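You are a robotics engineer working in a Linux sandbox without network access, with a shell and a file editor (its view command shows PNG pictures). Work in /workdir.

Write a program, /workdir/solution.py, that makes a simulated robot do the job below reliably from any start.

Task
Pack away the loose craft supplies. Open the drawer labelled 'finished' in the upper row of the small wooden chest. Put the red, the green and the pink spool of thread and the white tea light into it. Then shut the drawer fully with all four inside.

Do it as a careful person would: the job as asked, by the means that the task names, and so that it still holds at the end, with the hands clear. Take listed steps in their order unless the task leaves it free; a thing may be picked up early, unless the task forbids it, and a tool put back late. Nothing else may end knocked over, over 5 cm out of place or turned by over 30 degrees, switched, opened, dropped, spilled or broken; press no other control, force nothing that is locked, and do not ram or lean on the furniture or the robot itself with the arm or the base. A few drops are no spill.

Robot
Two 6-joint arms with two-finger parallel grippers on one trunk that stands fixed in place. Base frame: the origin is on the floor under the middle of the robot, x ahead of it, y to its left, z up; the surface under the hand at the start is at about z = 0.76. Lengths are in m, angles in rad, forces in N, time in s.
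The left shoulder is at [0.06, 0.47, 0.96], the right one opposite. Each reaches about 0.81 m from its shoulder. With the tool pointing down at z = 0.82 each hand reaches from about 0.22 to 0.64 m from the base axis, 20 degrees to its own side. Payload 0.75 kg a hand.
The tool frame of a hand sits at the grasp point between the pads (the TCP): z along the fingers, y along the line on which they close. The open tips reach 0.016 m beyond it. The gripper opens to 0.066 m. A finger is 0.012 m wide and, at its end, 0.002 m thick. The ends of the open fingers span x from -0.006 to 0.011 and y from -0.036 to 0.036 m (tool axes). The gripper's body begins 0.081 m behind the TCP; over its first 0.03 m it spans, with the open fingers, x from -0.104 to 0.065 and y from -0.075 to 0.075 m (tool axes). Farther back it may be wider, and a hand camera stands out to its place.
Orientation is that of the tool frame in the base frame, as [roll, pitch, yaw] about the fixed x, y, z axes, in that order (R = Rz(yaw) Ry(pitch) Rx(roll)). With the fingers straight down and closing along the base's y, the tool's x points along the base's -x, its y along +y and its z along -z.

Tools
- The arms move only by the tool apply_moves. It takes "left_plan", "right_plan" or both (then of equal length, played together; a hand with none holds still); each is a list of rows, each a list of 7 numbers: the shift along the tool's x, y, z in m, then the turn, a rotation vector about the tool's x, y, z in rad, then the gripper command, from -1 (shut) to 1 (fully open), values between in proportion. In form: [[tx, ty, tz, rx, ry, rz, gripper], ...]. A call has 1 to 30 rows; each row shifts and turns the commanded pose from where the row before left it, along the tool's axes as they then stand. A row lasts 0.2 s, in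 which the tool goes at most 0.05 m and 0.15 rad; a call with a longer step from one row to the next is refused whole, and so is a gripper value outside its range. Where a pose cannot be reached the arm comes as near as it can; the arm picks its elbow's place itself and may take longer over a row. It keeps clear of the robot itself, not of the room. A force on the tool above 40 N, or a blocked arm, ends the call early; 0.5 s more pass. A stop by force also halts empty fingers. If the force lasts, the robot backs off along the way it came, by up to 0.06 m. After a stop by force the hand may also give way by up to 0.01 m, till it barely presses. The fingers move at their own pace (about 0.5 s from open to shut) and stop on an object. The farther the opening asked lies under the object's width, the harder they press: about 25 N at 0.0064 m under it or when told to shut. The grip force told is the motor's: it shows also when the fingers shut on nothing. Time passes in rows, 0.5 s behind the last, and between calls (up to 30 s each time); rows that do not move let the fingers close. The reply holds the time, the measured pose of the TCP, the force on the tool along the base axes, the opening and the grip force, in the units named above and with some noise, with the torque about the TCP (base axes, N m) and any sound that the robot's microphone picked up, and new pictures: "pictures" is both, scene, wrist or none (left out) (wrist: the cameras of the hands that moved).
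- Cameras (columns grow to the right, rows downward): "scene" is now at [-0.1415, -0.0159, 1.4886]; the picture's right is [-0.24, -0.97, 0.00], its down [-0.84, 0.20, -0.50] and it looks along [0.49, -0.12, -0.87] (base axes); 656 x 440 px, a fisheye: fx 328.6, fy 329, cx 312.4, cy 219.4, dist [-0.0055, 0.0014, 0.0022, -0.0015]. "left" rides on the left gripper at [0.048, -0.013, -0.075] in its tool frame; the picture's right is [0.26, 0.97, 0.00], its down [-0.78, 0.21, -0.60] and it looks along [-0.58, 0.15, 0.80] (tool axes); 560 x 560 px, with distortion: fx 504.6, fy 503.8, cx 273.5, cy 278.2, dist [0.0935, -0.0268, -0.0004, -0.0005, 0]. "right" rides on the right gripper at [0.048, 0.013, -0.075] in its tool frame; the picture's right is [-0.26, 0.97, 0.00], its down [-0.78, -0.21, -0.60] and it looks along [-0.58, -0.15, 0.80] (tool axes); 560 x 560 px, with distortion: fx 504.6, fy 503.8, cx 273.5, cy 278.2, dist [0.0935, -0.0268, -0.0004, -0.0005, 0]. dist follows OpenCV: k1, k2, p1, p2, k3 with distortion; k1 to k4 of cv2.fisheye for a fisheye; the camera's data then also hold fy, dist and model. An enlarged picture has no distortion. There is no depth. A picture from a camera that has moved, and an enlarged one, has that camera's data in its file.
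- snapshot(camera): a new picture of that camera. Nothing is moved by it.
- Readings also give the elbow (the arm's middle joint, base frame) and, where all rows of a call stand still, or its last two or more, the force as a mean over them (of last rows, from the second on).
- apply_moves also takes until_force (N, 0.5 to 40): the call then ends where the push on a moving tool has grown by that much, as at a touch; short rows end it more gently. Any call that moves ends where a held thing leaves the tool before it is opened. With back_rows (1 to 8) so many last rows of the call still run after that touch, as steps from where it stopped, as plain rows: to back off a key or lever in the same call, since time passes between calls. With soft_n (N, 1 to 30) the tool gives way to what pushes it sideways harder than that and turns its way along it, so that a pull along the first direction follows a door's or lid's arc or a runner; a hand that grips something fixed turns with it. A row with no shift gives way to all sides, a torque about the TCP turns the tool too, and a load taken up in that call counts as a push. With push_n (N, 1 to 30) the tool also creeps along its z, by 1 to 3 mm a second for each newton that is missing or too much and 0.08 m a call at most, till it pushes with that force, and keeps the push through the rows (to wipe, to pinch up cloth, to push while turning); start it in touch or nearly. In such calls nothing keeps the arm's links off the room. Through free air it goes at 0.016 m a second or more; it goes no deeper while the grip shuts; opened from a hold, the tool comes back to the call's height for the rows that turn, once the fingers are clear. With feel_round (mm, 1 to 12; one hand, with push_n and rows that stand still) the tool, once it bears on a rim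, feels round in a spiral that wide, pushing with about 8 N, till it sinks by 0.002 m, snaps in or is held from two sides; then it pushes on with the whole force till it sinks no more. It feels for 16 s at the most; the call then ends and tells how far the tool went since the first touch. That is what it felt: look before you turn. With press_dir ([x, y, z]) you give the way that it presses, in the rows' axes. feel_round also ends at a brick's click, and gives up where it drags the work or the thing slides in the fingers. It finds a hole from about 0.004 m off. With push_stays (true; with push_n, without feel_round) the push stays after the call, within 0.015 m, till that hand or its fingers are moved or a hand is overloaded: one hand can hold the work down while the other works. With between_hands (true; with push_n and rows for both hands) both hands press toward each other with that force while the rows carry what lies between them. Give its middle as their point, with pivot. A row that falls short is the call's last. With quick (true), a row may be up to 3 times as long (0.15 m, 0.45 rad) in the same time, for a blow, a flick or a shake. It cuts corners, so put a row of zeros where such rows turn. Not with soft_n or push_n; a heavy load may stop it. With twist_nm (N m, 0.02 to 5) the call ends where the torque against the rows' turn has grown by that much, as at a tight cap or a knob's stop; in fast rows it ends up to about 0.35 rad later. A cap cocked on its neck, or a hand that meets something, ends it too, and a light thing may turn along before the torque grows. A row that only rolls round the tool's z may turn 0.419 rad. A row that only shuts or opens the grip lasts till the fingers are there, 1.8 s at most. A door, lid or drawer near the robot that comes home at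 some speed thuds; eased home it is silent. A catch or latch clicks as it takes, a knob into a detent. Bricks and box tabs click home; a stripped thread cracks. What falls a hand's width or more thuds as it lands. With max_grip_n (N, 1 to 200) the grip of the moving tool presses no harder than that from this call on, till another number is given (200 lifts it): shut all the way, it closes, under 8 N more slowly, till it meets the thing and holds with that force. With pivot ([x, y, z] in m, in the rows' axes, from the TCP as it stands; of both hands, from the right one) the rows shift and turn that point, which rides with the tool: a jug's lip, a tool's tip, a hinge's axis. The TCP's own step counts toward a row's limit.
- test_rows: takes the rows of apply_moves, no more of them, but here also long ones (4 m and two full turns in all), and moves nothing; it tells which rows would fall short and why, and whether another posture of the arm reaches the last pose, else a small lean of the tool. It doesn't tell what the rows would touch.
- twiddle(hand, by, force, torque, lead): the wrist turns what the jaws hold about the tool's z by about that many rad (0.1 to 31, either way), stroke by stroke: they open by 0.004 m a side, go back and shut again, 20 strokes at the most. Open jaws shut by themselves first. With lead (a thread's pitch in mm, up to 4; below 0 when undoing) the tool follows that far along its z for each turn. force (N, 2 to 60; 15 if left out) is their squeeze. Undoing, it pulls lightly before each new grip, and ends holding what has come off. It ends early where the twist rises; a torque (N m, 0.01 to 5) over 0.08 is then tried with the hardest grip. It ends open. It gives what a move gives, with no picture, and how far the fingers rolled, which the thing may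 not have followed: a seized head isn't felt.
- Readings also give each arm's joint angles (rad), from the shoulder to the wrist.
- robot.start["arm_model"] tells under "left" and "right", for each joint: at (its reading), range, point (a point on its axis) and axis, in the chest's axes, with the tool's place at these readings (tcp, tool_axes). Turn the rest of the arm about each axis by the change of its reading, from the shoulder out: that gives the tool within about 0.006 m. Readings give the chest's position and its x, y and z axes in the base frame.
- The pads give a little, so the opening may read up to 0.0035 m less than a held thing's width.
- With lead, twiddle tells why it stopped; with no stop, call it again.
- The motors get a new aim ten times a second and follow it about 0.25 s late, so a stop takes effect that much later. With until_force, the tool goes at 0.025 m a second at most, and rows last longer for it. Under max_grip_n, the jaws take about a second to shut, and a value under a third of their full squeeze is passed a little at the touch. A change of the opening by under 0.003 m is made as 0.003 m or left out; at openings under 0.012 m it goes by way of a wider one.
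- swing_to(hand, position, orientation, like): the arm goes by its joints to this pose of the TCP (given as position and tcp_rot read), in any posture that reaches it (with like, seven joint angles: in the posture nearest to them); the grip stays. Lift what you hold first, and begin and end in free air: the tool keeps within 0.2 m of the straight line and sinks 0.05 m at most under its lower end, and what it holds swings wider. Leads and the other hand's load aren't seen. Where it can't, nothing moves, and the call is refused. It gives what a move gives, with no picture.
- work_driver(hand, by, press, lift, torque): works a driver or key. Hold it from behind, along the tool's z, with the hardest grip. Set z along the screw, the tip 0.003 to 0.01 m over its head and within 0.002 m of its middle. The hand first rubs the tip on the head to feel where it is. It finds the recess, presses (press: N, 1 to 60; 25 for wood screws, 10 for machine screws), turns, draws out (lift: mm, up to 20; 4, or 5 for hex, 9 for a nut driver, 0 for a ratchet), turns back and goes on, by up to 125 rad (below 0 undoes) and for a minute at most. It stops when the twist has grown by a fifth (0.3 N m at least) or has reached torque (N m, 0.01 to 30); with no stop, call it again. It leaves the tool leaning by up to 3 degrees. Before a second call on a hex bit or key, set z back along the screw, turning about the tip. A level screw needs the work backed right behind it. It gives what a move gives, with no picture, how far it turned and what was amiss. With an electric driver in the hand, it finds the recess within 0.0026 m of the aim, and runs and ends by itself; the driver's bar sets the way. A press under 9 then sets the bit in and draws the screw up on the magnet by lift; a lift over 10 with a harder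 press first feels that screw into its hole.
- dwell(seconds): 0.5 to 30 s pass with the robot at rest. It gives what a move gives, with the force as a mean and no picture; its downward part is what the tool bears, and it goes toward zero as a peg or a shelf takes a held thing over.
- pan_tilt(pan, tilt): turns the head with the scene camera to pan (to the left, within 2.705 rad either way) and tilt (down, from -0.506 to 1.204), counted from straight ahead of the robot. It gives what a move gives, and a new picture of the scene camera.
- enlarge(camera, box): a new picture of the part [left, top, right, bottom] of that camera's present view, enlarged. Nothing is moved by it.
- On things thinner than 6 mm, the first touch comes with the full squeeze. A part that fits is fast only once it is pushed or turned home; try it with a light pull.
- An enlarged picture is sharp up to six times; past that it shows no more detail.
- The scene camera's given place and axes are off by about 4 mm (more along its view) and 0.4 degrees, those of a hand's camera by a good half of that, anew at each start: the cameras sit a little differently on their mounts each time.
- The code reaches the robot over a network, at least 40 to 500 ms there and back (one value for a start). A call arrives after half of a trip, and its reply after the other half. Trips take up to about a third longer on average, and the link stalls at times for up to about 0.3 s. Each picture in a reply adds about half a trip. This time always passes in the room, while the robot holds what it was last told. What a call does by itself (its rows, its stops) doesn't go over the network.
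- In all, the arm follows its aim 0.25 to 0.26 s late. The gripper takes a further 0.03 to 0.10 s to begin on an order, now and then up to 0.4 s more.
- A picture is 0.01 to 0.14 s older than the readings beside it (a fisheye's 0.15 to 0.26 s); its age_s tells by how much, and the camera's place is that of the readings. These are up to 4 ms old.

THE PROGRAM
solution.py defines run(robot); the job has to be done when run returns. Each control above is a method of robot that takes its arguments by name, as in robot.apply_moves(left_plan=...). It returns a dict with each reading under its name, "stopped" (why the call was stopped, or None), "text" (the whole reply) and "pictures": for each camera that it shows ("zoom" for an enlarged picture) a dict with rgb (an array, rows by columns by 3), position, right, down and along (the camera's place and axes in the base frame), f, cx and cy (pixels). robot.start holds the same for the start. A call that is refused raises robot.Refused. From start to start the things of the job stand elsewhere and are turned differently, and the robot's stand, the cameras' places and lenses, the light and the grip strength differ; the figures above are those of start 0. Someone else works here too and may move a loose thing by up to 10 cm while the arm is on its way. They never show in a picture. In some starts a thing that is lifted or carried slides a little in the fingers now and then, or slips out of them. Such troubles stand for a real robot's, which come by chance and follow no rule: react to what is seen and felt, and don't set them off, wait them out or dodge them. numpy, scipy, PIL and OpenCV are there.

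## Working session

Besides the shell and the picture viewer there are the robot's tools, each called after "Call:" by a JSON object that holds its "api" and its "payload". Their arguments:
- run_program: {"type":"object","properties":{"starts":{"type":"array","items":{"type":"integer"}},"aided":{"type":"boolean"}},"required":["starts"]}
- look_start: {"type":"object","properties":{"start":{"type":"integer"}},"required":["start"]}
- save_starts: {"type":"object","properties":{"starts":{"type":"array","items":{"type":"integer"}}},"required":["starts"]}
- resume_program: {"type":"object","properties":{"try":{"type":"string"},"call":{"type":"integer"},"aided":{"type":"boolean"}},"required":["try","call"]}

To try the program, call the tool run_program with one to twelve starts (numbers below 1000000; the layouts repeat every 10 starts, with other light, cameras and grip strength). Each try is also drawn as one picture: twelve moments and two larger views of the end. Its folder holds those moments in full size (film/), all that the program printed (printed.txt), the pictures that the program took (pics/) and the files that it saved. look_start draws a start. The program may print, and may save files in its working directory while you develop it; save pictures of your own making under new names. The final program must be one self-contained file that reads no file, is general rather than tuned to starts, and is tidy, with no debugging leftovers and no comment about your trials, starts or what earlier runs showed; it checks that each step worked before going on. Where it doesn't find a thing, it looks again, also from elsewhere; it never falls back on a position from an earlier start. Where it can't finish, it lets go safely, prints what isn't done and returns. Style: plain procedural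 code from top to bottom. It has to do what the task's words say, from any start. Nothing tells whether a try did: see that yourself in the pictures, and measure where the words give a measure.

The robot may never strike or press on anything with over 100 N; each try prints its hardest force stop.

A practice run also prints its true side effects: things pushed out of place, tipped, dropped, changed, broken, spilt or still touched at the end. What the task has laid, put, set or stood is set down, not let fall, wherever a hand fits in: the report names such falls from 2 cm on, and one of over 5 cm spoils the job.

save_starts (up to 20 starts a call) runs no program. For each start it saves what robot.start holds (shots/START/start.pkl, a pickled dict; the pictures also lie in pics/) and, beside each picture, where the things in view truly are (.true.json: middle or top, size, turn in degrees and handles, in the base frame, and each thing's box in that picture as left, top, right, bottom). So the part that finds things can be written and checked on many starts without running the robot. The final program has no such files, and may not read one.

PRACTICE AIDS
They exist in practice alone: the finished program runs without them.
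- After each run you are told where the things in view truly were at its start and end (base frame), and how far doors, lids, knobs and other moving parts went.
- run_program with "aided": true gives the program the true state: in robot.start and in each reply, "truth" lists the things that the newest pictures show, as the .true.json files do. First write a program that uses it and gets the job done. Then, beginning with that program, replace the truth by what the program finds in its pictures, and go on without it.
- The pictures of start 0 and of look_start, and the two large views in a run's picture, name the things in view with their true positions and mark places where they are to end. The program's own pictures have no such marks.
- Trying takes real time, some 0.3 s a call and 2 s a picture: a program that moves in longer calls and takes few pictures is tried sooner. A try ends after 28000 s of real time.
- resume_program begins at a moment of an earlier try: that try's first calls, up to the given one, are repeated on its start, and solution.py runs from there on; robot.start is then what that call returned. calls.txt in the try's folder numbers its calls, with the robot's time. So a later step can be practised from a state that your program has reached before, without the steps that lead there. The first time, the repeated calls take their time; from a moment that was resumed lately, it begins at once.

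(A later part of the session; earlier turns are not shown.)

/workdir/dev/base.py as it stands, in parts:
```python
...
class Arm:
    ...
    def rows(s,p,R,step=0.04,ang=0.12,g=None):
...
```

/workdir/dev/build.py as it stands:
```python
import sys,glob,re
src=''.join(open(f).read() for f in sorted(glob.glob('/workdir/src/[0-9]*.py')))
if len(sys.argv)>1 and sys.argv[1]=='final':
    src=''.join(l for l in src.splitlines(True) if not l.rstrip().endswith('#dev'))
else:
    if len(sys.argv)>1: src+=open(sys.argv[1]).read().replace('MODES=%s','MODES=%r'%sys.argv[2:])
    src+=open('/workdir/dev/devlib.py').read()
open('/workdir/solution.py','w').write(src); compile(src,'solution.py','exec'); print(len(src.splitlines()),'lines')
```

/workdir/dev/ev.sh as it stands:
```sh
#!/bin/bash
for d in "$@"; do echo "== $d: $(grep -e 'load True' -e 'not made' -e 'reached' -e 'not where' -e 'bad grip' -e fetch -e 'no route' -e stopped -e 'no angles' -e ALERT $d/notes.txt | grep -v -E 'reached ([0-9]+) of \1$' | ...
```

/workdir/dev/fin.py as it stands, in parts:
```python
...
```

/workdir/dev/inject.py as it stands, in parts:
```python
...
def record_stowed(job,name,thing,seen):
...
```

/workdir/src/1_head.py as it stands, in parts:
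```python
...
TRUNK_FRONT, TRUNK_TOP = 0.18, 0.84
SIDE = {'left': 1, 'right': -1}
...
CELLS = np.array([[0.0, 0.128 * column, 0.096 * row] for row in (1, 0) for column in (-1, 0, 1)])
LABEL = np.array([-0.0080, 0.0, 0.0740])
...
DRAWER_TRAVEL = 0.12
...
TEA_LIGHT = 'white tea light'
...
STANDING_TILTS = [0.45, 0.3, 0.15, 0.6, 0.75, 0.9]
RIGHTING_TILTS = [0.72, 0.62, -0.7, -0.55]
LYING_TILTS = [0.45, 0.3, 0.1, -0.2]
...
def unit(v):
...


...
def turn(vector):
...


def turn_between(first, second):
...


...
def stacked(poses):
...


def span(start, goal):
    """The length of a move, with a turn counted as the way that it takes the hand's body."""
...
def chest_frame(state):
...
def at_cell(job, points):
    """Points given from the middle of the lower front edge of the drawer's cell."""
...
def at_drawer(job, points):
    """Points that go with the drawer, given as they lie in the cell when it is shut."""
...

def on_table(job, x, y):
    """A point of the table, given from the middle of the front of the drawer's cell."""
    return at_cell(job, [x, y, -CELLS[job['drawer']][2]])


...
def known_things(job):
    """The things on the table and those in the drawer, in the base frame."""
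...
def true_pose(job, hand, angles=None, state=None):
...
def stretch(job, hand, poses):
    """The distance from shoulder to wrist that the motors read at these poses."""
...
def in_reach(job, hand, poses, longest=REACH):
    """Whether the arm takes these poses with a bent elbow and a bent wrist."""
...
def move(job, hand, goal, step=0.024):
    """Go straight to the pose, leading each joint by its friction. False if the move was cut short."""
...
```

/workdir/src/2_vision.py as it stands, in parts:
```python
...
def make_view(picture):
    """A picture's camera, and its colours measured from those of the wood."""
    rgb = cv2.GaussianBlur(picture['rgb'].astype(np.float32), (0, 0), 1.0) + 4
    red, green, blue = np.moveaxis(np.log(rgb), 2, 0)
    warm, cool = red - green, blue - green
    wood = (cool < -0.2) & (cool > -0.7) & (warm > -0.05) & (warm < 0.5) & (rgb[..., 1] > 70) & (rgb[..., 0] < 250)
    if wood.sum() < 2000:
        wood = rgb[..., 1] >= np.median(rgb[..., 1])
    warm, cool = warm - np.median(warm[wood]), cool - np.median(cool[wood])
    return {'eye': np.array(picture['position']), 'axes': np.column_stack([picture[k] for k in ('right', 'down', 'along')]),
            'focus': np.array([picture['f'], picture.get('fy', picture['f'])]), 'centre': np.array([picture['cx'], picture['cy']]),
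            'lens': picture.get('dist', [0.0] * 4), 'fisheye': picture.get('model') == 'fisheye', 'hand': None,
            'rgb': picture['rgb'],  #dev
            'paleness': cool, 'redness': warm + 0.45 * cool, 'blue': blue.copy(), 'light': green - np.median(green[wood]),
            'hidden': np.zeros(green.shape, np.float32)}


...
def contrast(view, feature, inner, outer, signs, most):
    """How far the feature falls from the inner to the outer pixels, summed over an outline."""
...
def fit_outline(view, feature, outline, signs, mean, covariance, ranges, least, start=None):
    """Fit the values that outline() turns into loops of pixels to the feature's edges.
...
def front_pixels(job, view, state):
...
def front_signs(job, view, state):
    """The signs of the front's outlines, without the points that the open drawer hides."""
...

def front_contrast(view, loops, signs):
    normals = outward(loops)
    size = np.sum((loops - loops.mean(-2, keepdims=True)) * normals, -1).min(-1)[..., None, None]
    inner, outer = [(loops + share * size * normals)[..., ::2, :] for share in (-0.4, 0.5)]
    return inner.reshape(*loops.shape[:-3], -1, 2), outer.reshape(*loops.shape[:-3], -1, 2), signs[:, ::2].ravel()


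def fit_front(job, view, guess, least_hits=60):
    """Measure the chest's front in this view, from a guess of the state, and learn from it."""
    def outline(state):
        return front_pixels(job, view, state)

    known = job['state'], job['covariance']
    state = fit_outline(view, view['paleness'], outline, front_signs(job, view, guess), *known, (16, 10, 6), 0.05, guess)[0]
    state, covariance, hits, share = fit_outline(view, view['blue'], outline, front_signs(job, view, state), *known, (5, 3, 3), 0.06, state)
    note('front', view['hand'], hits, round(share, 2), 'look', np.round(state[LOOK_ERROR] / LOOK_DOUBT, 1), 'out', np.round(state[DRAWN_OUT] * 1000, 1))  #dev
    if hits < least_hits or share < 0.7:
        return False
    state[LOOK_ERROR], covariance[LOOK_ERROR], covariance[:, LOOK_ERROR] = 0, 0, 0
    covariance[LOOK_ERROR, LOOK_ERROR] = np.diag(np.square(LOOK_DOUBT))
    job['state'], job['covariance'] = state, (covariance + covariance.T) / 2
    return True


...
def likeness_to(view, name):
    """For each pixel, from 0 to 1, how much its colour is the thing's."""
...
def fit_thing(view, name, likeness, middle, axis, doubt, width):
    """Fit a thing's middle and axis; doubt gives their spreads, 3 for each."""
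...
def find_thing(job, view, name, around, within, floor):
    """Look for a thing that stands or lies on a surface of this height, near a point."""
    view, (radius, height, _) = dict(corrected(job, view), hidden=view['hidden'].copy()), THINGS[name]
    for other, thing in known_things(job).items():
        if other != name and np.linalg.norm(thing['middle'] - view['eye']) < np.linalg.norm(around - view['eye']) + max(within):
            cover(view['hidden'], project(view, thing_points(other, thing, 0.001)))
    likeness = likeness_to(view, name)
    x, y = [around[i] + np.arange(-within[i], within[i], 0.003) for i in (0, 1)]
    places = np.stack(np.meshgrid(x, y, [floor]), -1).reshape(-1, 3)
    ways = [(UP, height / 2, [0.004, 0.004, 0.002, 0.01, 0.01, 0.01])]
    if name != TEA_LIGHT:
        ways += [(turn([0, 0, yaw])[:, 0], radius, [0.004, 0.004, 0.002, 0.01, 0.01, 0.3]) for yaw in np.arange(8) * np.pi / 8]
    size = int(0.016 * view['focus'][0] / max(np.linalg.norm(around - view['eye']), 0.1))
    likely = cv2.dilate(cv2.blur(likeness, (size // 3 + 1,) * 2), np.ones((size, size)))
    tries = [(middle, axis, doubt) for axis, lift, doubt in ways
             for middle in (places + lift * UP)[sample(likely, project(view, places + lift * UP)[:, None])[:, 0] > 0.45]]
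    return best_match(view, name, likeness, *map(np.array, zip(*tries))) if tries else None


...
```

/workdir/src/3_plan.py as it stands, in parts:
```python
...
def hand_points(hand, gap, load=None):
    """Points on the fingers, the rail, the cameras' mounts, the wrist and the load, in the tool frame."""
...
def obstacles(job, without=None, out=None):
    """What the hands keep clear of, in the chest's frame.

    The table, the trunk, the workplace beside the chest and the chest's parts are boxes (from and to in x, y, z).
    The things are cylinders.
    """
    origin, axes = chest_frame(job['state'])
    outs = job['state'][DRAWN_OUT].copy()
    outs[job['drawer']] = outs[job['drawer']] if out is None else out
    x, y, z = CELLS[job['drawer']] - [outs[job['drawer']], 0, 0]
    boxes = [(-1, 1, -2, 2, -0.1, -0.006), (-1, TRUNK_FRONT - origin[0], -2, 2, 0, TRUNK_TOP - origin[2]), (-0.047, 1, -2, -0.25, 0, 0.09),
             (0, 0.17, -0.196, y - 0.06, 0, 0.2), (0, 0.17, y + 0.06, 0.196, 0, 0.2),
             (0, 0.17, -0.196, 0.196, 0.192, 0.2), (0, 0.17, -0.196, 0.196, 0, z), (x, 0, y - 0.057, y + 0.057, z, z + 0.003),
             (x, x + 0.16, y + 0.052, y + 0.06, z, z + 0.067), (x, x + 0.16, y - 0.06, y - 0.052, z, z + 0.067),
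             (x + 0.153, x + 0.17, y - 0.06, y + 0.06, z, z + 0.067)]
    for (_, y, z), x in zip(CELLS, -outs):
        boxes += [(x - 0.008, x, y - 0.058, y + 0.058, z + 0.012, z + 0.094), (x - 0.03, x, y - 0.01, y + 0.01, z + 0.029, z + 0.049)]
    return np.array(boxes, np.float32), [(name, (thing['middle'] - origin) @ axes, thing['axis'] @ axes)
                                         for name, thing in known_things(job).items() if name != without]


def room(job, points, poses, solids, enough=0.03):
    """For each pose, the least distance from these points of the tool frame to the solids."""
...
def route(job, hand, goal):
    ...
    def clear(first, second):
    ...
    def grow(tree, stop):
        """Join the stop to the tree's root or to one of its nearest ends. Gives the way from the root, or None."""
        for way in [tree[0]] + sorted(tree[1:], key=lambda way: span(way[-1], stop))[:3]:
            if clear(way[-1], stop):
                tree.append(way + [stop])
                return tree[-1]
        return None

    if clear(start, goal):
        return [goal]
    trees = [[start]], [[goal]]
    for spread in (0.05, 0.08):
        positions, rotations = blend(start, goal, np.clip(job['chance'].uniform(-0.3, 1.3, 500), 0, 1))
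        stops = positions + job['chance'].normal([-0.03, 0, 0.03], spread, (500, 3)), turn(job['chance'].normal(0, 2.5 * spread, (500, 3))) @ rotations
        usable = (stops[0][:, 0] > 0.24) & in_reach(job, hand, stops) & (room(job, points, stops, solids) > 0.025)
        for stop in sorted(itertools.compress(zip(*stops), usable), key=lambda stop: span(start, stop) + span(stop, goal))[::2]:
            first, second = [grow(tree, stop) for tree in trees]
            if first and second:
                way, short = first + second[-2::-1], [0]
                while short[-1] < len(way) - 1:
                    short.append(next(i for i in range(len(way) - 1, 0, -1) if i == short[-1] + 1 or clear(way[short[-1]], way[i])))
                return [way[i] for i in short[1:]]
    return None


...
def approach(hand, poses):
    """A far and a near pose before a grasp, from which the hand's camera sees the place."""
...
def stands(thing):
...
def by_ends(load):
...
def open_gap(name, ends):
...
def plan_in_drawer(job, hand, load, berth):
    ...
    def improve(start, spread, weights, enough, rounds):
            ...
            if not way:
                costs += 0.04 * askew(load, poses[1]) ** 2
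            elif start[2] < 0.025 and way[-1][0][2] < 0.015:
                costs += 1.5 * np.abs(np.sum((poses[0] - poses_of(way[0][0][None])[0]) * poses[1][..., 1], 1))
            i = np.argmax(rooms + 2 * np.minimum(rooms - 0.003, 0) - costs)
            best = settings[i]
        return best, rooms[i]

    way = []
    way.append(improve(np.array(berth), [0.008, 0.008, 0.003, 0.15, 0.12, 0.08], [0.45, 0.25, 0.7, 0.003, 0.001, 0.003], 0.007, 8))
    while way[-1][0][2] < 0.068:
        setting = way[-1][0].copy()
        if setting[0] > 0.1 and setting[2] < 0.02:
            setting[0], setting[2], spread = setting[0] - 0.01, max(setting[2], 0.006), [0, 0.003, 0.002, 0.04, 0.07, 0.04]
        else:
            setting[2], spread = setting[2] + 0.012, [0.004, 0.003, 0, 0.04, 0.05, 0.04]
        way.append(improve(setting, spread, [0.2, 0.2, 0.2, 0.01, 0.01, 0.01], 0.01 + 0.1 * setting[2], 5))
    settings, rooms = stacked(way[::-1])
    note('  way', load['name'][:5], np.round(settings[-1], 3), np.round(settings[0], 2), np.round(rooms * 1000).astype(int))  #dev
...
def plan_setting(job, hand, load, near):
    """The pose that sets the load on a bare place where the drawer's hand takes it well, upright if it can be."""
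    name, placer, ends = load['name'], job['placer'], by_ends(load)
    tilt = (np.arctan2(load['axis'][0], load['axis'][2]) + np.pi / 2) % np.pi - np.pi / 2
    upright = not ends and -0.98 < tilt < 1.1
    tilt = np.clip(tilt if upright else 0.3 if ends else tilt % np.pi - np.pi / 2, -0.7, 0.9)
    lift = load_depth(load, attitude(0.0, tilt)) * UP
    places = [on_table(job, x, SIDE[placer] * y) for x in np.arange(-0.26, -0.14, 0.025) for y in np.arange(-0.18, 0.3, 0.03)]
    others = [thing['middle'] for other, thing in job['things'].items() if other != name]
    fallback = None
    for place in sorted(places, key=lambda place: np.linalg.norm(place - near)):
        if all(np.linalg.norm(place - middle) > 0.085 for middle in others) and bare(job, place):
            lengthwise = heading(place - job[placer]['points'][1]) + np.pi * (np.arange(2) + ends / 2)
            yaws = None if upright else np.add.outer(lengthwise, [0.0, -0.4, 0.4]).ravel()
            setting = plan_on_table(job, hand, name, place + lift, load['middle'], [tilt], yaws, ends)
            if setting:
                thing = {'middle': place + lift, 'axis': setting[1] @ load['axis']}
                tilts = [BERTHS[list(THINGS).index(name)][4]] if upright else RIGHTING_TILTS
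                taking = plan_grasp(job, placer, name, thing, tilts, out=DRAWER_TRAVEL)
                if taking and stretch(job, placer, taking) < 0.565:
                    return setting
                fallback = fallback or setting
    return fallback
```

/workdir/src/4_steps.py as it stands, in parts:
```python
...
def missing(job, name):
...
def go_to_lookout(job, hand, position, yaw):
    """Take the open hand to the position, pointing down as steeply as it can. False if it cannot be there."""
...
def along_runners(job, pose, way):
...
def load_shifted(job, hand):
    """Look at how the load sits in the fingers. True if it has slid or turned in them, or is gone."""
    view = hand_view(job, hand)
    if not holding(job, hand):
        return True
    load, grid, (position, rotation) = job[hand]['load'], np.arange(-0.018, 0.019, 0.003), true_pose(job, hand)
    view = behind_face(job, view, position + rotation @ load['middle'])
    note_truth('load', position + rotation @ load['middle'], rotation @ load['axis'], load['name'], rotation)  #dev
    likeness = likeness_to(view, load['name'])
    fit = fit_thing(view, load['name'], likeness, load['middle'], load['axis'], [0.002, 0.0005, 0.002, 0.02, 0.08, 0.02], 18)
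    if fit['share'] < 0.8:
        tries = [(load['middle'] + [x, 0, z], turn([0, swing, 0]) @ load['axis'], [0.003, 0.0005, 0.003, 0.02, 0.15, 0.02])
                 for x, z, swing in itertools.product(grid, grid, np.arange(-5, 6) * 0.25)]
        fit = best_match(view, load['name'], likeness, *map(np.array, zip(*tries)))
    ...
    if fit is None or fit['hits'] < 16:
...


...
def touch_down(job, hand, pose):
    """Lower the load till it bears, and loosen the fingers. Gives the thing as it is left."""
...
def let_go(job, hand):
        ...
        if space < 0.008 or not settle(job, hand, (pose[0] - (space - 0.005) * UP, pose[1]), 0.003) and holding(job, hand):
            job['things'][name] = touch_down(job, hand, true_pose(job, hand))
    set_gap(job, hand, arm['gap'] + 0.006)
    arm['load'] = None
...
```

```bash
cd /workdir && cp -r src keep/src_v5c && python3 - <<'E'
import re
p='src/3_plan.py'; s=open(p).read()
a="    upright = not ends and -0.98 < tilt < 1.1\n"
assert a in s
s=s.replace(a,"    upright = name == TEA_LIGHT or not ends and -0.98 < tilt < 1.1\n")
open(p,'w').write(s)
p='src/4_steps.py'; s=open(p).read()
a="            job['things'][name] = touch_down(job, hand, true_pose(job, hand))\n"
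assert a in s
s=s.replace(a,"""            thing = touch_down(job, hand, true_pose(job, hand))
            if 0 < (thing['middle'] - at_cell(job, np.zeros(3)))[2] < LABEL[2]:
                record_stowed(job, name, thing, False)
            else:
                job['things'][name] = thing
""")
open(p,'w').write(s)
E
cat dev/inject.py | head -80; python3 dev/build.py dev/inject.py stale
```

```text
# ---- dev only: fault injection for testing the recovery code
_F={}
_prepare=prepare
def prepare(robot):
    job=_prepare(robot); rng=np.random.default_rng(int(robot.start['pictures']['scene']['rgb'].sum()))
    _F.update(rng=rng,mode=str(rng.choice(MODES)),names=set(rng.choice(list(THINGS),2,replace=False)),left={})
    note('ALERT plan',_F['mode'],[n[:5] for n in _F['names']])
    return job
_send=send
def send(job,hand,rows,**options):
    load=job[hand]['load']
    if _F['mode']=='drop' and load and load['name'] in _F['names'] and any(any(r[:6]) for r in rows):
        left=_F['left'].setdefault(load['name'],int(_F['rng'].integers(2,38)))
        _F['left'][load['name']]-=len(rows)
        if left<len(rows):
            rows=[list(r) for r in rows]; _F['names'].discard(load['name'])
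            rows=(rows[:left]+[[0]*6+[2*(job[hand]['gap']+0.009)/FULL_GAP-1]]+rows[left:]+[[0]*6+[-1]]*3)
            note('ALERT drop',load['name'][:5],np.round(true_pose(job,hand)[0],2),left,len(rows))
            if len(rows)>30: _send(job,hand,rows[:10],**options); rows=rows[10:]
    return _send(job,hand,rows,**options)
_squeeze=squeeze
def squeeze(job,hand,force):
    _F['was']=None
    if _F['mode']=='slide' and force==12 and _F['rng'].random()<0.5:
        p,R=_F['was']=true_pose(job,hand); r=_F['rng']; sw=r.uniform(-0.35,0.15); dz=r.uniform(0,0.005); R2=R@turn([0,-sw,0])
        goal=p+R@PADS-R2@PADS+dz*UP,R2
        if in_reach(job,hand,goal): move(job,hand,goal,0.006); note('ALERT slide',round(sw,2),round(dz,4))
    return _squeeze(job,hand,force)
_load_of=load_of
def load_of(name,thing,pose):
    was,_F['was']=_F.get('was'),None
    return _load_of(name,thing,was or pose)
_clear=clear_the_way
def clear_the_way(job):
    if _F['mode']=='odd' and not _F.get('skipped'):
        _F['skipped']=True; note('ALERT skip clearing'); return
    return _clear(job)
_survey=survey
def survey(job):
    if _F['mode']=='odd' and at_cell(job,np.zeros(3))[1]<0.03 and job['placer']=='left': job['placer']='right'; note('ALERT mirror')
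    return _survey(job)
_go_down=go_down
def go_down(job,hand,way):
    if _F['mode']=='raise' and job[hand]['load']['name'] in _F['names']:
        _F['names'].discard(job[hand]['load']['name']); note('ALERT raise in go_down'); raise RuntimeError('test')
    return _go_down(job,hand,way)
_choose=choose_berth
def choose_berth(job,hand,name):
    if _F['mode']=='stale' and 'victim' not in _F: _F['victim']=str(_F['rng'].choice(list(THINGS)[:3]))
    b=_choose(job,hand,name)
    if _F['mode']=='stale' and name==_F['victim'] and 'fake' not in _F:
        _F['fake']=b; x,y=_F['rng'].uniform(0.045,0.08),_F['rng'].uniform(-0.015,0.015)
        b=(x,y,0.0,0.0,b[4] if b[4]<0.6 else 0.45,0.0); note('ALERT stale',name[:5],round(x,3),round(y,3))
    return b
_record=record_stowed
def record_stowed(job,name,thing,seen):
    _record(job,name,thing,seen)
    if _F['mode']=='stale' and name==_F.get('victim') and not _F.get('over'):
        job['stowed'][name].update(middle=np.array([*_F['fake'][:2],0.036]),axis=UP,seen=True)
_inspect=inspect_drawer
def inspect_drawer(job,hand,names):
    if _F['mode']=='stale' and _F.get('victim') in names and missing(job,_F['victim']): _F['over']=True; note('ALERT inspect')
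    return _inspect(job,hand,names)
import os as _o
MODES=%s
1621 lines
```

```bash
cd /workdir && python3 - <<'E'
p='src/4_steps.py'; s=open(p).read()
a="            if 0 < (thing['middle'] - at_cell(job, np.zeros(3)))[2] < LABEL[2]:\n"
assert a in s
s=s.replace(a,"            if in_drawer(job, thing['middle']):\n")
open(p,'w').write(s)
p='src/1_head.py'; s=open(p).read()
a="def on_table(job, x, y):\n"
s=s.replace(a,"""def in_drawer(job, point):
    x, y, z = (point - at_drawer(job, np.zeros(3))) @ chest_frame(job['state'])[1]
    return 0 < x < 0.155 and abs(y) < 0.055 and 0 < z < 0.09


"""+a)
open(p,'w').write(s)
E
python3 dev/build.py dev/inject.py stale
```

```text
1626 lines
```

Call:
{"api": "run_program", "payload": {"starts": [512], "aided": true}}

```text
start 512: the program ran to its end; ended at 659 s after 313 calls; force stops 0; side effects: none; picture: runs/024_start512/film.png
truly, at the start (base frame, m): finished drawer middle [0.612, 0.056, 0.891], slid to 0.0005 (shut 0.0, open 0.12); thread spool middle [0.41, -0.063, 0.781], turned 70.0 degrees; thread spool middle [0.4, -0.123, 0.781], turned 76.0 degrees; thread spool middle [0.429, 0.23, 0.781], turned -131.0 degrees; tea light middle [0.389, 0.084, 0.772], turned -12.0 degrees; circles drawer middle [0.611, 0.184, 0.891], slid to 0.001 (shut 0.0, open 0.12); rings drawer middle [0.61, 0.312, 0.891], slid to 0.0014 (shut 0.0, open 0.12)
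truly, at the end (base frame, m): finished drawer middle [0.612, 0.056, 0.891], slid to -0.0 (shut 0.0, open 0.12); thread spool middle [0.648, 0.067, 0.893], turned 132.0 degrees; rings drawer middle [0.61, 0.312, 0.891], slid to 0.0015 (shut 0.0, open 0.12)
truly, parts that move: finished drawer slides from 0 (shut) to 120 (open) mm: 0.5 at the start, -0 to 120 on the way, -0 at the end; circles drawer slides from 0 (shut) to 120 (open) mm: 1 at the start, 1 to 1 on the way, 1 at the end; rings drawer slides from 0 (shut) to 120 (open) mm: 1.4 at the start, 1.4 to 1.5 on the way, 1.5 at the end; domes drawer slides from 0 (shut) to 120 (open) mm: 0 at the start, 0 to 0 on the way, 0 at the end; caps drawer slides from 0 (shut) to 120 (open) mm: 0.2 at the start, 0.2 to 0.3 on the way, 0.3 at the end; magnets drawer slides from 0 (shut) to 120 (open) mm: 0.1 at the start, 0.1 to 0.1 on the way, 0.1 at the end
Done: the three spools and the tea light are in the drawer, and it is shut.
```

```bash
cd /workdir && dev/ev.sh runs/024_start512; python3 dev/fin.py runs/024_start512; python3 dev/build.py final && grep -n -e 'note' -e '#dev' -e _STATE solution.py; python3 - <<'E'
import ast,re
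src=open('/workdir/solution.py').read()
t=ast.parse(src)
defs=[n.name for n in t.body if isinstance(n,ast.FunctionDef)]
consts=[x.id for n in t.body if isinstance(n,ast.Assign) for tg in n.targets for x in ast.walk(tg) if isinstance(x,ast.Name)]
names=[n.id for n in ast.walk(t) if isinstance(n,ast.Name) and isinstance(n.ctx,ast.Load)]
print('unused',[d for d in defs+consts if d not in names])
import builtins
# unused locals / args
for f in [n for n in t.body if isinstance(n,ast.FunctionDef)]:
    st={n.id for n in ast.walk(f) if isinstance(n,ast.Name) and isinstance(n.ctx,ast.Store)}
    args={a.arg for g in ast.walk(f) if isinstance(g,(ast.FunctionDef,ast.Lambda)) for a in g.args.args}
    ld={n.id for n in ast.walk(f) if isinstance(n,ast.Name) and isinstance(n.ctx,ast.Load)}
    u=(st|args)-ld-{'_'}
    inner={g.name for g in ast.walk(f) if isinstance(g,ast.FunctionDef)}
    und=ld-st-args-inner-set(defs)-set(consts)-set(dir(builtins))-{'np','cv2','Rotation','itertools','contextlib','options','trouble'}
    if u or und: print(f.name,'unused',u,'undefined',und)
print(max(len(l) for l in src.splitlines()), sum(len(l)>130 for l in src.splitlines()))
E
```

```text
== runs/024_start512: 0:ALERT plan stale ['green', 'red s'];43:not where expected red spool 1 None;65:load True [14.3  0.  17. ] [-0.3 -0.9 -5.3] swing -0.08 32 1.0 0.0245;65:reached 0 of 9;129:ALERT stale pink  0.071 -0.009;139:load True [11.5 -0.  17.2] [-2.2  0.  -1.5] swing -0.02 30 1.0 0.0246;164:fetch white tea light left [0.392 0.092 0.783];211:load True [ 6.7 -0.  15.2] [-2.9 -0.3 -4.5] swing -0.74 31 0.97 0.0372;211:reached 5 of 7;225:ALERT inspect;
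start512 (303, [(123, -5, 0), (94, 12, 0), (85, -16, 0), (53, 2, 0)]) chest [(251, [0, -1]), (310, [0, 0])]
1487 lines
1089:    """With both arms aside, note how the drawer stands and which things are on the table, and where."""
unused ['run']
front_contrast unused {'view'} undefined set()
151 11
```

```bash
cd /workdir && sed -i 's/def front_contrast(view, loops, signs)/def front_contrast(loops, signs)/; s/front_contrast(view, /front_contrast(/g' src/2_vision.py && python3 dev/build.py final && awk 'length>124 {print FILENAME":"FNR": "length": "$0}' src/*.py | grep -v '#dev'
```

```text
1487 lines
src/1_head.py:114: 126:     return start[0] + np.outer(shares, goal[0] - start[0]), turn(np.outer(shares, turn_between(start[1], goal[1]))) @ start[1]
src/1_head.py:174: 129:     return np.vstack([thing['middle'] + disc + share * (height / 2 + margin) * thing['axis'] for share in np.linspace(-1, 1, 5)])
src/1_head.py:281: 129:             rows.append([*command[1].T @ (part[0] - command[0]), *command[1].T @ turn_between(command[1], part[1]), arm['grip']])
src/2_vision.py:15: 131:             'focus': np.array([picture['f'], picture.get('fy', picture['f'])]), 'centre': np.array([picture['cx'], picture['cy']]),
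src/2_vision.py:38: 130:     parts = [cv2.remap(image, flat[i:i + 30000], None, cv2.INTER_LINEAR, borderValue=outside) for i in range(0, len(flat), 30000)]
src/2_vision.py:218: 140:     state, covariance, hits, share = fit_outline(view, view['blue'], outline, front_signs(job, view, state), *known, (5, 3, 3), 0.06, state)
src/2_vision.py:300: 125:             scores.append(contrast(view, view['paleness'], *front_contrast(front_pixels(job, view, state)[own], signs), 0.2))
src/2_vision.py:332: 129:         shape, signs = np.c_[np.linspace(0, 2 * np.pi, 44, endpoint=False), np.full(44, 0.0073), np.full(44, 0.019)], np.ones(44)
src/2_vision.py:342: 130:     return middle[..., None, :] + along * axis + radius * (np.cos(angle) * np.cross(across, axis) + np.sin(angle) * across), signs
src/2_vision.py:371: 132:     x, _, hits, share = fit_outline(view, likeness, outline, signs, np.r_[middle, 0, 0, 0], np.diag(np.square(doubt)), ranges, 0.12)
src/2_vision.py:401: 128:         if other != name and np.linalg.norm(thing['middle'] - view['eye']) < np.linalg.norm(around - view['eye']) + max(within):
src/2_vision.py:408: 127:         ways += [(turn([0, 0, yaw])[:, 0], radius, [0.004, 0.004, 0.002, 0.01, 0.01, 0.3]) for yaw in np.arange(8) * np.pi / 8]
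src/3_plan.py:37: 139:     boxes = [(-1, 1, -2, 2, -0.1, -0.006), (-1, TRUNK_FRONT - origin[0], -2, 2, 0, TRUNK_TOP - origin[2]), (-0.047, 1, -2, -0.25, 0, 0.09),
src/3_plan.py:39: 126:              (0, 0.17, -0.196, 0.196, 0.192, 0.2), (0, 0.17, -0.196, 0.196, 0, z), (x, 0, y - 0.057, y + 0.057, z, z + 0.003),
src/3_plan.py:43: 134:         boxes += [(x - 0.008, x, y - 0.058, y + 0.058, z + 0.012, z + 0.094), (x - 0.03, x, y - 0.01, y + 0.01, z + 0.029, z + 0.049)]
src/3_plan.py:98: 151:         stops = positions + job['chance'].normal([-0.03, 0, 0.03], spread, (500, 3)), turn(job['chance'].normal(0, 2.5 * spread, (500, 3))) @ rotations
src/3_plan.py:100: 128:         for stop in sorted(itertools.compress(zip(*stops), usable), key=lambda stop: span(start, stop) + span(stop, goal))[::2]:
src/3_plan.py:105: 132:                     short.append(next(i for i in range(len(way) - 1, 0, -1) if i == short[-1] + 1 or clear(way[short[-1]], way[i])))
src/3_plan.py:130: 131:     return {'name': name, 'middle': middle * [1, 0, 1], 'axis': unit(axis * ([0, 1, 0] if by_ends({'axis': axis}) else [1, 0, 1]))}
src/3_plan.py:156: 127:     steps, points, solids = [poses, *approach(hand, poses)], hand_points(hand, open_gap(name, ends)), obstacles(job, name, out)
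src/3_plan.py:210: 131:     way.append(improve(np.array(berth), [0.008, 0.008, 0.003, 0.15, 0.12, 0.08], [0.45, 0.25, 0.7, 0.003, 0.001, 0.003], 0.007, 8))
src/3_plan.py:262: 126:     places = [on_table(job, x, SIDE[placer] * y) for x in np.arange(-0.26, -0.14, 0.025) for y in np.arange(-0.18, 0.3, 0.03)]
src/4_steps.py:28: 130:     return in_reach(job, hand, pose) and room(job, hand_points(hand, job[hand]['gap']), stacked([pose]), obstacles(job))[0] > 0.02
src/4_steps.py:75: 125:             unmoved = name in lying and not stands(thing) and np.linalg.norm(thing['middle'] - lying[name]['middle']) < 0.015
src/4_steps.py:82: 136:     job['stowed'][name] = {'middle': (thing['middle'] - at_drawer(job, np.zeros(3))) @ axes, 'axis': thing['axis'] @ axes, 'seen': seen}
src/4_steps.py:120: 127:         if any(missing(job, name) for name in names) and go_to_lookout(job, hand, at_drawer(job, [x, y * SIDE[hand], z]), yaw):
src/4_steps.py:177: 126:             for goal, step in ((DRAWER_TRAVEL - 0.01, 0.007), (DRAWER_TRAVEL + 0.001, 0.003), (DRAWER_TRAVEL + 0.001, 0.003)):
src/4_steps.py:210: 130:     return max(np.linalg.norm(thing['middle'] - before['middle']), 0.03 * np.linalg.norm(np.cross(thing['axis'], before['axis'])))
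src/4_steps.py:222: 125:     fit = fit_thing(view, load['name'], likeness, load['middle'], load['axis'], [0.002, 0.0005, 0.002, 0.02, 0.08, 0.02], 18)
src/4_steps.py:312: 130:     ways = [(STANDING_TILTS, False)] if stands(thing) else [(RIGHTING_TILTS, False), (LYING_TILTS, False), (STANDING_TILTS, True)]
src/4_steps.py:318: 125:                 options.append((stretch(job, hand, grasp) + 0.2 * off + 0.03 * (hand not in job['calibrated']), hand, grasp))
```

```bash
cd /workdir && python3 - <<'E'
def sub(p,pairs):
    s=open(p).read()
    for a,b in pairs:
        assert s.count(a)==1,(p,a,s.count(a))
        s=s.replace(a,b)
    open(p,'w').write(s)
sub('src/1_head.py',[
("    return start[0] + np.outer(shares, goal[0] - start[0]), turn(np.outer(shares, turn_between(start[1], goal[1]))) @ start[1]\n",
 "    shift, rotation = goal[0] - start[0], turn_between(start[1], goal[1])\n    return start[0] + np.outer(shares, shift), turn(np.outer(shares, rotation)) @ start[1]\n"),
("    return np.vstack([thing['middle'] + disc + share * (height / 2 + margin) * thing['axis'] for share in np.linspace(-1, 1, 5)])\n",
 "    return np.vstack([thing['middle'] + disc + share * (height / 2 + margin) * thing['axis']\n                      for share in np.linspace(-1, 1, 5)])\n"),
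("            rows.append([*command[1].T @ (part[0] - command[0]), *command[1].T @ turn_between(command[1], part[1]), arm['grip']])\n",
 "            shift, rotation = part[0] - command[0], turn_between(command[1], part[1])\n            rows.append([*command[1].T @ shift, *command[1].T @ rotation, arm['grip']])\n"),
])
sub('src/2_vision.py',[
("""    return {'eye': np.array(picture['position']), 'axes': np.column_stack([picture[k] for k in ('right', 'down', 'along')]),
            'focus': np.array([picture['f'], picture.get('fy', picture['f'])]), 'centre': np.array([picture['cx'], picture['cy']]),
""","""    return {'eye': np.array(picture['position']),
            'axes': np.column_stack([picture[axis] for axis in ('right', 'down', 'along')]),
            'focus': np.array([picture['f'], picture.get('fy', picture['f'])]),
            'centre': np.array([picture['cx'], picture['cy']]),
"""),
("    parts = [cv2.remap(image, flat[i:i + 30000], None, cv2.INTER_LINEAR, borderValue=outside) for i in range(0, len(flat), 30000)]\n",
 "    parts = [cv2.remap(image, flat[i:i + 30000], None, cv2.INTER_LINEAR, borderValue=outside)\n             for i in range(0, len(flat), 30000)]\n"),
("""    known = job['state'], job['covariance']
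    state = fit_outline(view, view['paleness'], outline, front_signs(job, view, guess), *known, (16, 10, 6), 0.05, guess)[0]
    state, covariance, hits, share = fit_outline(view, view['blue'], outline, front_signs(job, view, state), *known, (5, 3, 3), 0.06, state)
""","""    def fit(feature, start, ranges, least):
        signs = front_signs(job, view, start)
        return fit_outline(view, view[feature], outline, signs, job['state'], job['covariance'], ranges, least, start)

    rough = fit('paleness', guess, (16, 10, 6), 0.05)[0]
    state, covariance, hits, share = fit('blue', rough, (5, 3, 3), 0.06)
"""),
("            scores.append(contrast(view, view['paleness'], *front_contrast(front_pixels(job, view, state)[own], signs), 0.2))\n",
 "            loops = front_pixels(job, view, state)[own]\n            scores.append(contrast(view, view['paleness'], *front_contrast(loops, signs), 0.2))\n"),
("        shape, signs = np.c_[np.linspace(0, 2 * np.pi, 44, endpoint=False), np.full(44, 0.0073), np.full(44, 0.019)], np.ones(44)\n",
 "        shape = np.c_[np.linspace(0, 2 * np.pi, 44, endpoint=False), np.full(44, 0.0073), np.full(44, 0.019)]\n        signs = np.ones(44)\n"),
("    return middle[..., None, :] + along * axis + radius * (np.cos(angle) * np.cross(across, axis) + np.sin(angle) * across), signs\n",
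 "    spokes = np.cos(angle) * np.cross(across, axis) + np.sin(angle) * across\n    return middle[..., None, :] + along * axis + radius * spokes, signs\n"),
("    x, _, hits, share = fit_outline(view, likeness, outline, signs, np.r_[middle, 0, 0, 0], np.diag(np.square(doubt)), ranges, 0.12)\n",
 "    mean, covariance = np.r_[middle, 0, 0, 0], np.diag(np.square(doubt))\n    x, _, hits, share = fit_outline(view, likeness, outline, signs, mean, covariance, ranges, 0.12)\n"),
("""    for other, thing in known_things(job).items():
        if other != name and np.linalg.norm(thing['middle'] - view['eye']) < np.linalg.norm(around - view['eye']) + max(within):
""","""    distance = np.linalg.norm(around - view['eye'])
    for other, thing in known_things(job).items():
        if other != name and np.linalg.norm(thing['middle'] - view['eye']) < distance + max(within):
"""),
("max(np.linalg.norm(around - view['eye']), 0.1))","max(distance, 0.1))"),
("        ways += [(turn([0, 0, yaw])[:, 0], radius, [0.004, 0.004, 0.002, 0.01, 0.01, 0.3]) for yaw in np.arange(8) * np.pi / 8]\n",
 "        ways += [(turn([0, 0, yaw])[:, 0], radius, [0.004, 0.004, 0.002, 0.01, 0.01, 0.3])\n                 for yaw in np.arange(8) * np.pi / 8]\n"),
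])
sub('src/3_plan.py',[
('''    """What the hands keep clear of, in the chest's frame.

    The table, the trunk, the workplace beside the chest and the chest's parts are boxes (from and to in x, y, z).
    The things are cylinders.
    """
''','''    """What the hands keep clear of, in the chest's frame: boxes (from and to in x, y, z), and the things as cylinders."""
'''),
("""    boxes = [(-1, 1, -2, 2, -0.1, -0.006), (-1, TRUNK_FRONT - origin[0], -2, 2, 0, TRUNK_TOP - origin[2]), (-0.047, 1, -2, -0.25, 0, 0.09),
             (0, 0.17, -0.196, y - 0.06, 0, 0.2), (0, 0.17, y + 0.06, 0.196, 0, 0.2),
             (0, 0.17, -0.196, 0.196, 0.192, 0.2), (0, 0.17, -0.196, 0.196, 0, z), (x, 0, y - 0.057, y + 0.057, z, z + 0.003),
             (x, x + 0.16, y + 0.052, y + 0.06, z, z + 0.067), (x, x + 0.16, y - 0.06, y - 0.052, z, z + 0.067),
             (x + 0.153, x + 0.17, y - 0.06, y + 0.06, z, z + 0.067)]
    for (_, y, z), x in zip(CELLS, -outs):
        boxes += [(x - 0.008, x, y - 0.058, y + 0.058, z + 0.012, z + 0.094), (x - 0.03, x, y - 0.01, y + 0.01, z + 0.029, z + 0.049)]
    return np.array(boxes, np.float32), [(name, (thing['middle'] - origin) @ axes, thing['axis'] @ axes)
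                                         for name, thing in known_things(job).items() if name != without]
""","""    table, beside_chest = (-1, 1, -2, 2, -0.1, -0.006), (-0.047, 1, -2, -0.25, 0, 0.09)
    trunk = (-1, TRUNK_FRONT - origin[0], -2, 2, 0, TRUNK_TOP - origin[2])
    carcass = [(0, 0.17, -0.196, y - 0.06, 0, 0.2), (0, 0.17, y + 0.06, 0.196, 0, 0.2),
               (0, 0.17, -0.196, 0.196, 0.192, 0.2), (0, 0.17, -0.196, 0.196, 0, z)]
    drawer = [(x, 0, y - 0.057, y + 0.057, z, z + 0.003), (x + 0.153, x + 0.17, y - 0.06, y + 0.06, z, z + 0.067),
              (x, x + 0.16, y + 0.052, y + 0.06, z, z + 0.067), (x, x + 0.16, y - 0.06, y - 0.052, z, z + 0.067)]
    faces = [(x - 0.008, x, y - 0.058, y + 0.058, z + 0.012, z + 0.094) for (_, y, z), x in zip(CELLS, -outs)]
    knobs = [(x - 0.03, x, y - 0.01, y + 0.01, z + 0.029, z + 0.049) for (_, y, z), x in zip(CELLS, -outs)]
    things = [(name, (thing['middle'] - origin) @ axes, thing['axis'] @ axes)
              for name, thing in known_things(job).items() if name != without]
    return np.array([table, beside_chest, trunk, *carcass, *drawer, *faces, *knobs], np.float32), things
"""),
("""    if clear(start, goal):
        return [goal]
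""","""    def shortened(way):
        kept = [0]
        while kept[-1] < len(way) - 1:
            kept.append(next(i for i in range(len(way) - 1, 0, -1) if i == kept[-1] + 1 or clear(way[kept[-1]], way[i])))
        return [way[i] for i in kept[1:]]

    if clear(start, goal):
        return [goal]
"""),
("""        stops = positions + job['chance'].normal([-0.03, 0, 0.03], spread, (500, 3)), turn(job['chance'].normal(0, 2.5 * spread, (500, 3))) @ rotations
""","""        stops = (positions + job['chance'].normal([-0.03, 0, 0.03], spread, (500, 3)),
                 turn(job['chance'].normal(0, 2.5 * spread, (500, 3))) @ rotations)
"""),
("""        for stop in sorted(itertools.compress(zip(*stops), usable), key=lambda stop: span(start, stop) + span(stop, goal))[::2]:
""","""        stops = sorted(itertools.compress(zip(*stops), usable), key=lambda stop: span(start, stop) + span(stop, goal))
        for stop in stops[::2]:
"""),
("""                way, short = first + second[-2::-1], [0]
                while short[-1] < len(way) - 1:
                    short.append(next(i for i in range(len(way) - 1, 0, -1) if i == short[-1] + 1 or clear(way[short[-1]], way[i])))
                return [way[i] for i in short[1:]]
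""","""                return shortened(first + second[-2::-1])
"""),
("    return {'name': name, 'middle': middle * [1, 0, 1], 'axis': unit(axis * ([0, 1, 0] if by_ends({'axis': axis}) else [1, 0, 1]))}\n",
 "    kept = [0, 1, 0] if by_ends({'axis': axis}) else [1, 0, 1]\n    return {'name': name, 'middle': middle * [1, 0, 1], 'axis': unit(axis * kept)}\n"),
("    steps, points, solids = [poses, *approach(hand, poses)], hand_points(hand, open_gap(name, ends)), obstacles(job, name, out)\n",
 "    steps = [poses, *approach(hand, poses)]\n    points, solids = hand_points(hand, open_gap(name, ends)), obstacles(job, name, out)\n"),
("""    way = []
    way.append(improve(np.array(berth), [0.008, 0.008, 0.003, 0.15, 0.12, 0.08], [0.45, 0.25, 0.7, 0.003, 0.001, 0.003], 0.007, 8))
""","""    way, spread = [], [0.008, 0.008, 0.003, 0.15, 0.12, 0.08]
    way.append(improve(np.array(berth), spread, [0.45, 0.25, 0.7, 0.003, 0.001, 0.003], 0.007, 8))
"""),
("    places = [on_table(job, x, SIDE[placer] * y) for x in np.arange(-0.26, -0.14, 0.025) for y in np.arange(-0.18, 0.3, 0.03)]\n",
 "    places = [on_table(job, x, SIDE[placer] * y)\n              for x in np.arange(-0.26, -0.14, 0.025) for y in np.arange(-0.18, 0.3, 0.03)]\n"),
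])
sub('src/4_steps.py',[
("    return in_reach(job, hand, pose) and room(job, hand_points(hand, job[hand]['gap']), stacked([pose]), obstacles(job))[0] > 0.02\n",
 "    points = hand_points(hand, job[hand]['gap'])\n    return in_reach(job, hand, pose) and room(job, points, stacked([pose]), obstacles(job))[0] > 0.02\n"),
("""            unmoved = name in lying and not stands(thing) and np.linalg.norm(thing['middle'] - lying[name]['middle']) < 0.015
            job['things'][name] = lying[name] if unmoved else thing
""","""            unmoved = name in lying and np.linalg.norm(thing['middle'] - lying[name]['middle']) < 0.015
            job['things'][name] = lying[name] if unmoved and not stands(thing) else thing
"""),
("    job['stowed'][name] = {'middle': (thing['middle'] - at_drawer(job, np.zeros(3))) @ axes, 'axis': thing['axis'] @ axes, 'seen': seen}\n",
 "    middle = (thing['middle'] - at_drawer(job, np.zeros(3))) @ axes\n    job['stowed'][name] = {'middle': middle, 'axis': thing['axis'] @ axes, 'seen': seen}\n"),
("        if any(missing(job, name) for name in names) and go_to_lookout(job, hand, at_drawer(job, [x, y * SIDE[hand], z]), yaw):\n",
 "        position = at_drawer(job, [x, y * SIDE[hand], z])\n        if any(missing(job, name) for name in names) and go_to_lookout(job, hand, position, yaw):\n"),
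("""            for goal, step in ((DRAWER_TRAVEL - 0.01, 0.007), (DRAWER_TRAVEL + 0.001, 0.003), (DRAWER_TRAVEL + 0.001, 0.003)):
                if goal - out > (start[0] - true_pose(job, hand)[0])[0] + 0.002:
                    move(job, hand, along_runners(job, start, goal - out), step)
""","""            for beyond, step in ((-0.01, 0.007), (0.001, 0.003), (0.001, 0.003)):
                way = DRAWER_TRAVEL + beyond - out
                if way > (start[0] - true_pose(job, hand)[0])[0] + 0.002:
                    move(job, hand, along_runners(job, start, way), step)
"""),
("    return max(np.linalg.norm(thing['middle'] - before['middle']), 0.03 * np.linalg.norm(np.cross(thing['axis'], before['axis'])))\n",
 "    turned = np.linalg.norm(np.cross(thing['axis'], before['axis']))\n    return max(np.linalg.norm(thing['middle'] - before['middle']), 0.03 * turned)\n"),
("""    likeness = likeness_to(view, load['name'])
    fit = fit_thing(view, load['name'], likeness, load['middle'], load['axis'], [0.002, 0.0005, 0.002, 0.02, 0.08, 0.02], 18)
""","""    likeness, doubt = likeness_to(view, load['name']), [0.002, 0.0005, 0.002, 0.02, 0.08, 0.02]
    fit = fit_thing(view, load['name'], likeness, load['middle'], load['axis'], doubt, 18)
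"""),
("""    ways = [(STANDING_TILTS, False)] if stands(thing) else [(RIGHTING_TILTS, False), (LYING_TILTS, False), (STANDING_TILTS, True)]
    for tilts, ends in ways:
""","""    lying_ways = [(RIGHTING_TILTS, False), (LYING_TILTS, False), (STANDING_TILTS, True)]
    for tilts, ends in [(STANDING_TILTS, False)] if stands(thing) else lying_ways:
"""),
("""                options.append((stretch(job, hand, grasp) + 0.2 * off + 0.03 * (hand not in job['calibrated']), hand, grasp))
""","""                cost = stretch(job, hand, grasp) + 0.2 * off + 0.03 * (hand not in job['calibrated'])
                options.append((cost, hand, grasp))
"""),
])
E
python3 dev/build.py final && awk 'length>124 {print FILENAME":"FNR": "length": "$0}' solution.py; cat > dev/lint.py <<'E'
import ast,builtins
src=open('/workdir/solution.py').read()
t=ast.parse(src)
defs=[n.name for n in t.body if isinstance(n,ast.FunctionDef)]
consts=[x.id for n in t.body if isinstance(n,ast.Assign) for tg in n.targets for x in ast.walk(tg) if isinstance(x,ast.Name)]
names=[n.id for n in ast.walk(t) if isinstance(n,ast.Name) and isinstance(n.ctx,ast.Load)]
print('unused',[d for d in defs+consts if d not in names])
for f in [n for n in t.body if isinstance(n,ast.FunctionDef)]:
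    st={n.id for n in ast.walk(f) if isinstance(n,ast.Name) and isinstance(n.ctx,ast.Store)}
    args={a.arg for g in ast.walk(f) if isinstance(g,(ast.FunctionDef,ast.Lambda)) for a in g.args.args}
    ld={n.id for n in ast.walk(f) if isinstance(n,ast.Name) and isinstance(n.ctx,ast.Load)}
    u=(st|args)-ld-{'_'}
    inner={g.name for g in ast.walk(f) if isinstance(g,ast.FunctionDef)}
    und=ld-st-args-inner-set(defs)-set(consts)-set(dir(builtins))-{'np','cv2','Rotation','itertools','contextlib','options','trouble'}
    if u or und: print(f.name,'unused',u,'undefined',und)
E
python3 dev/lint.py; cp -r src keep/src_v6; cp solution.py keep/solution_v6_final.py; md5sum solution.py
```

```text
1514 lines
unused ['run']
52eaee33b3a2fcc0b2f268b5504a40a8  solution.py
```

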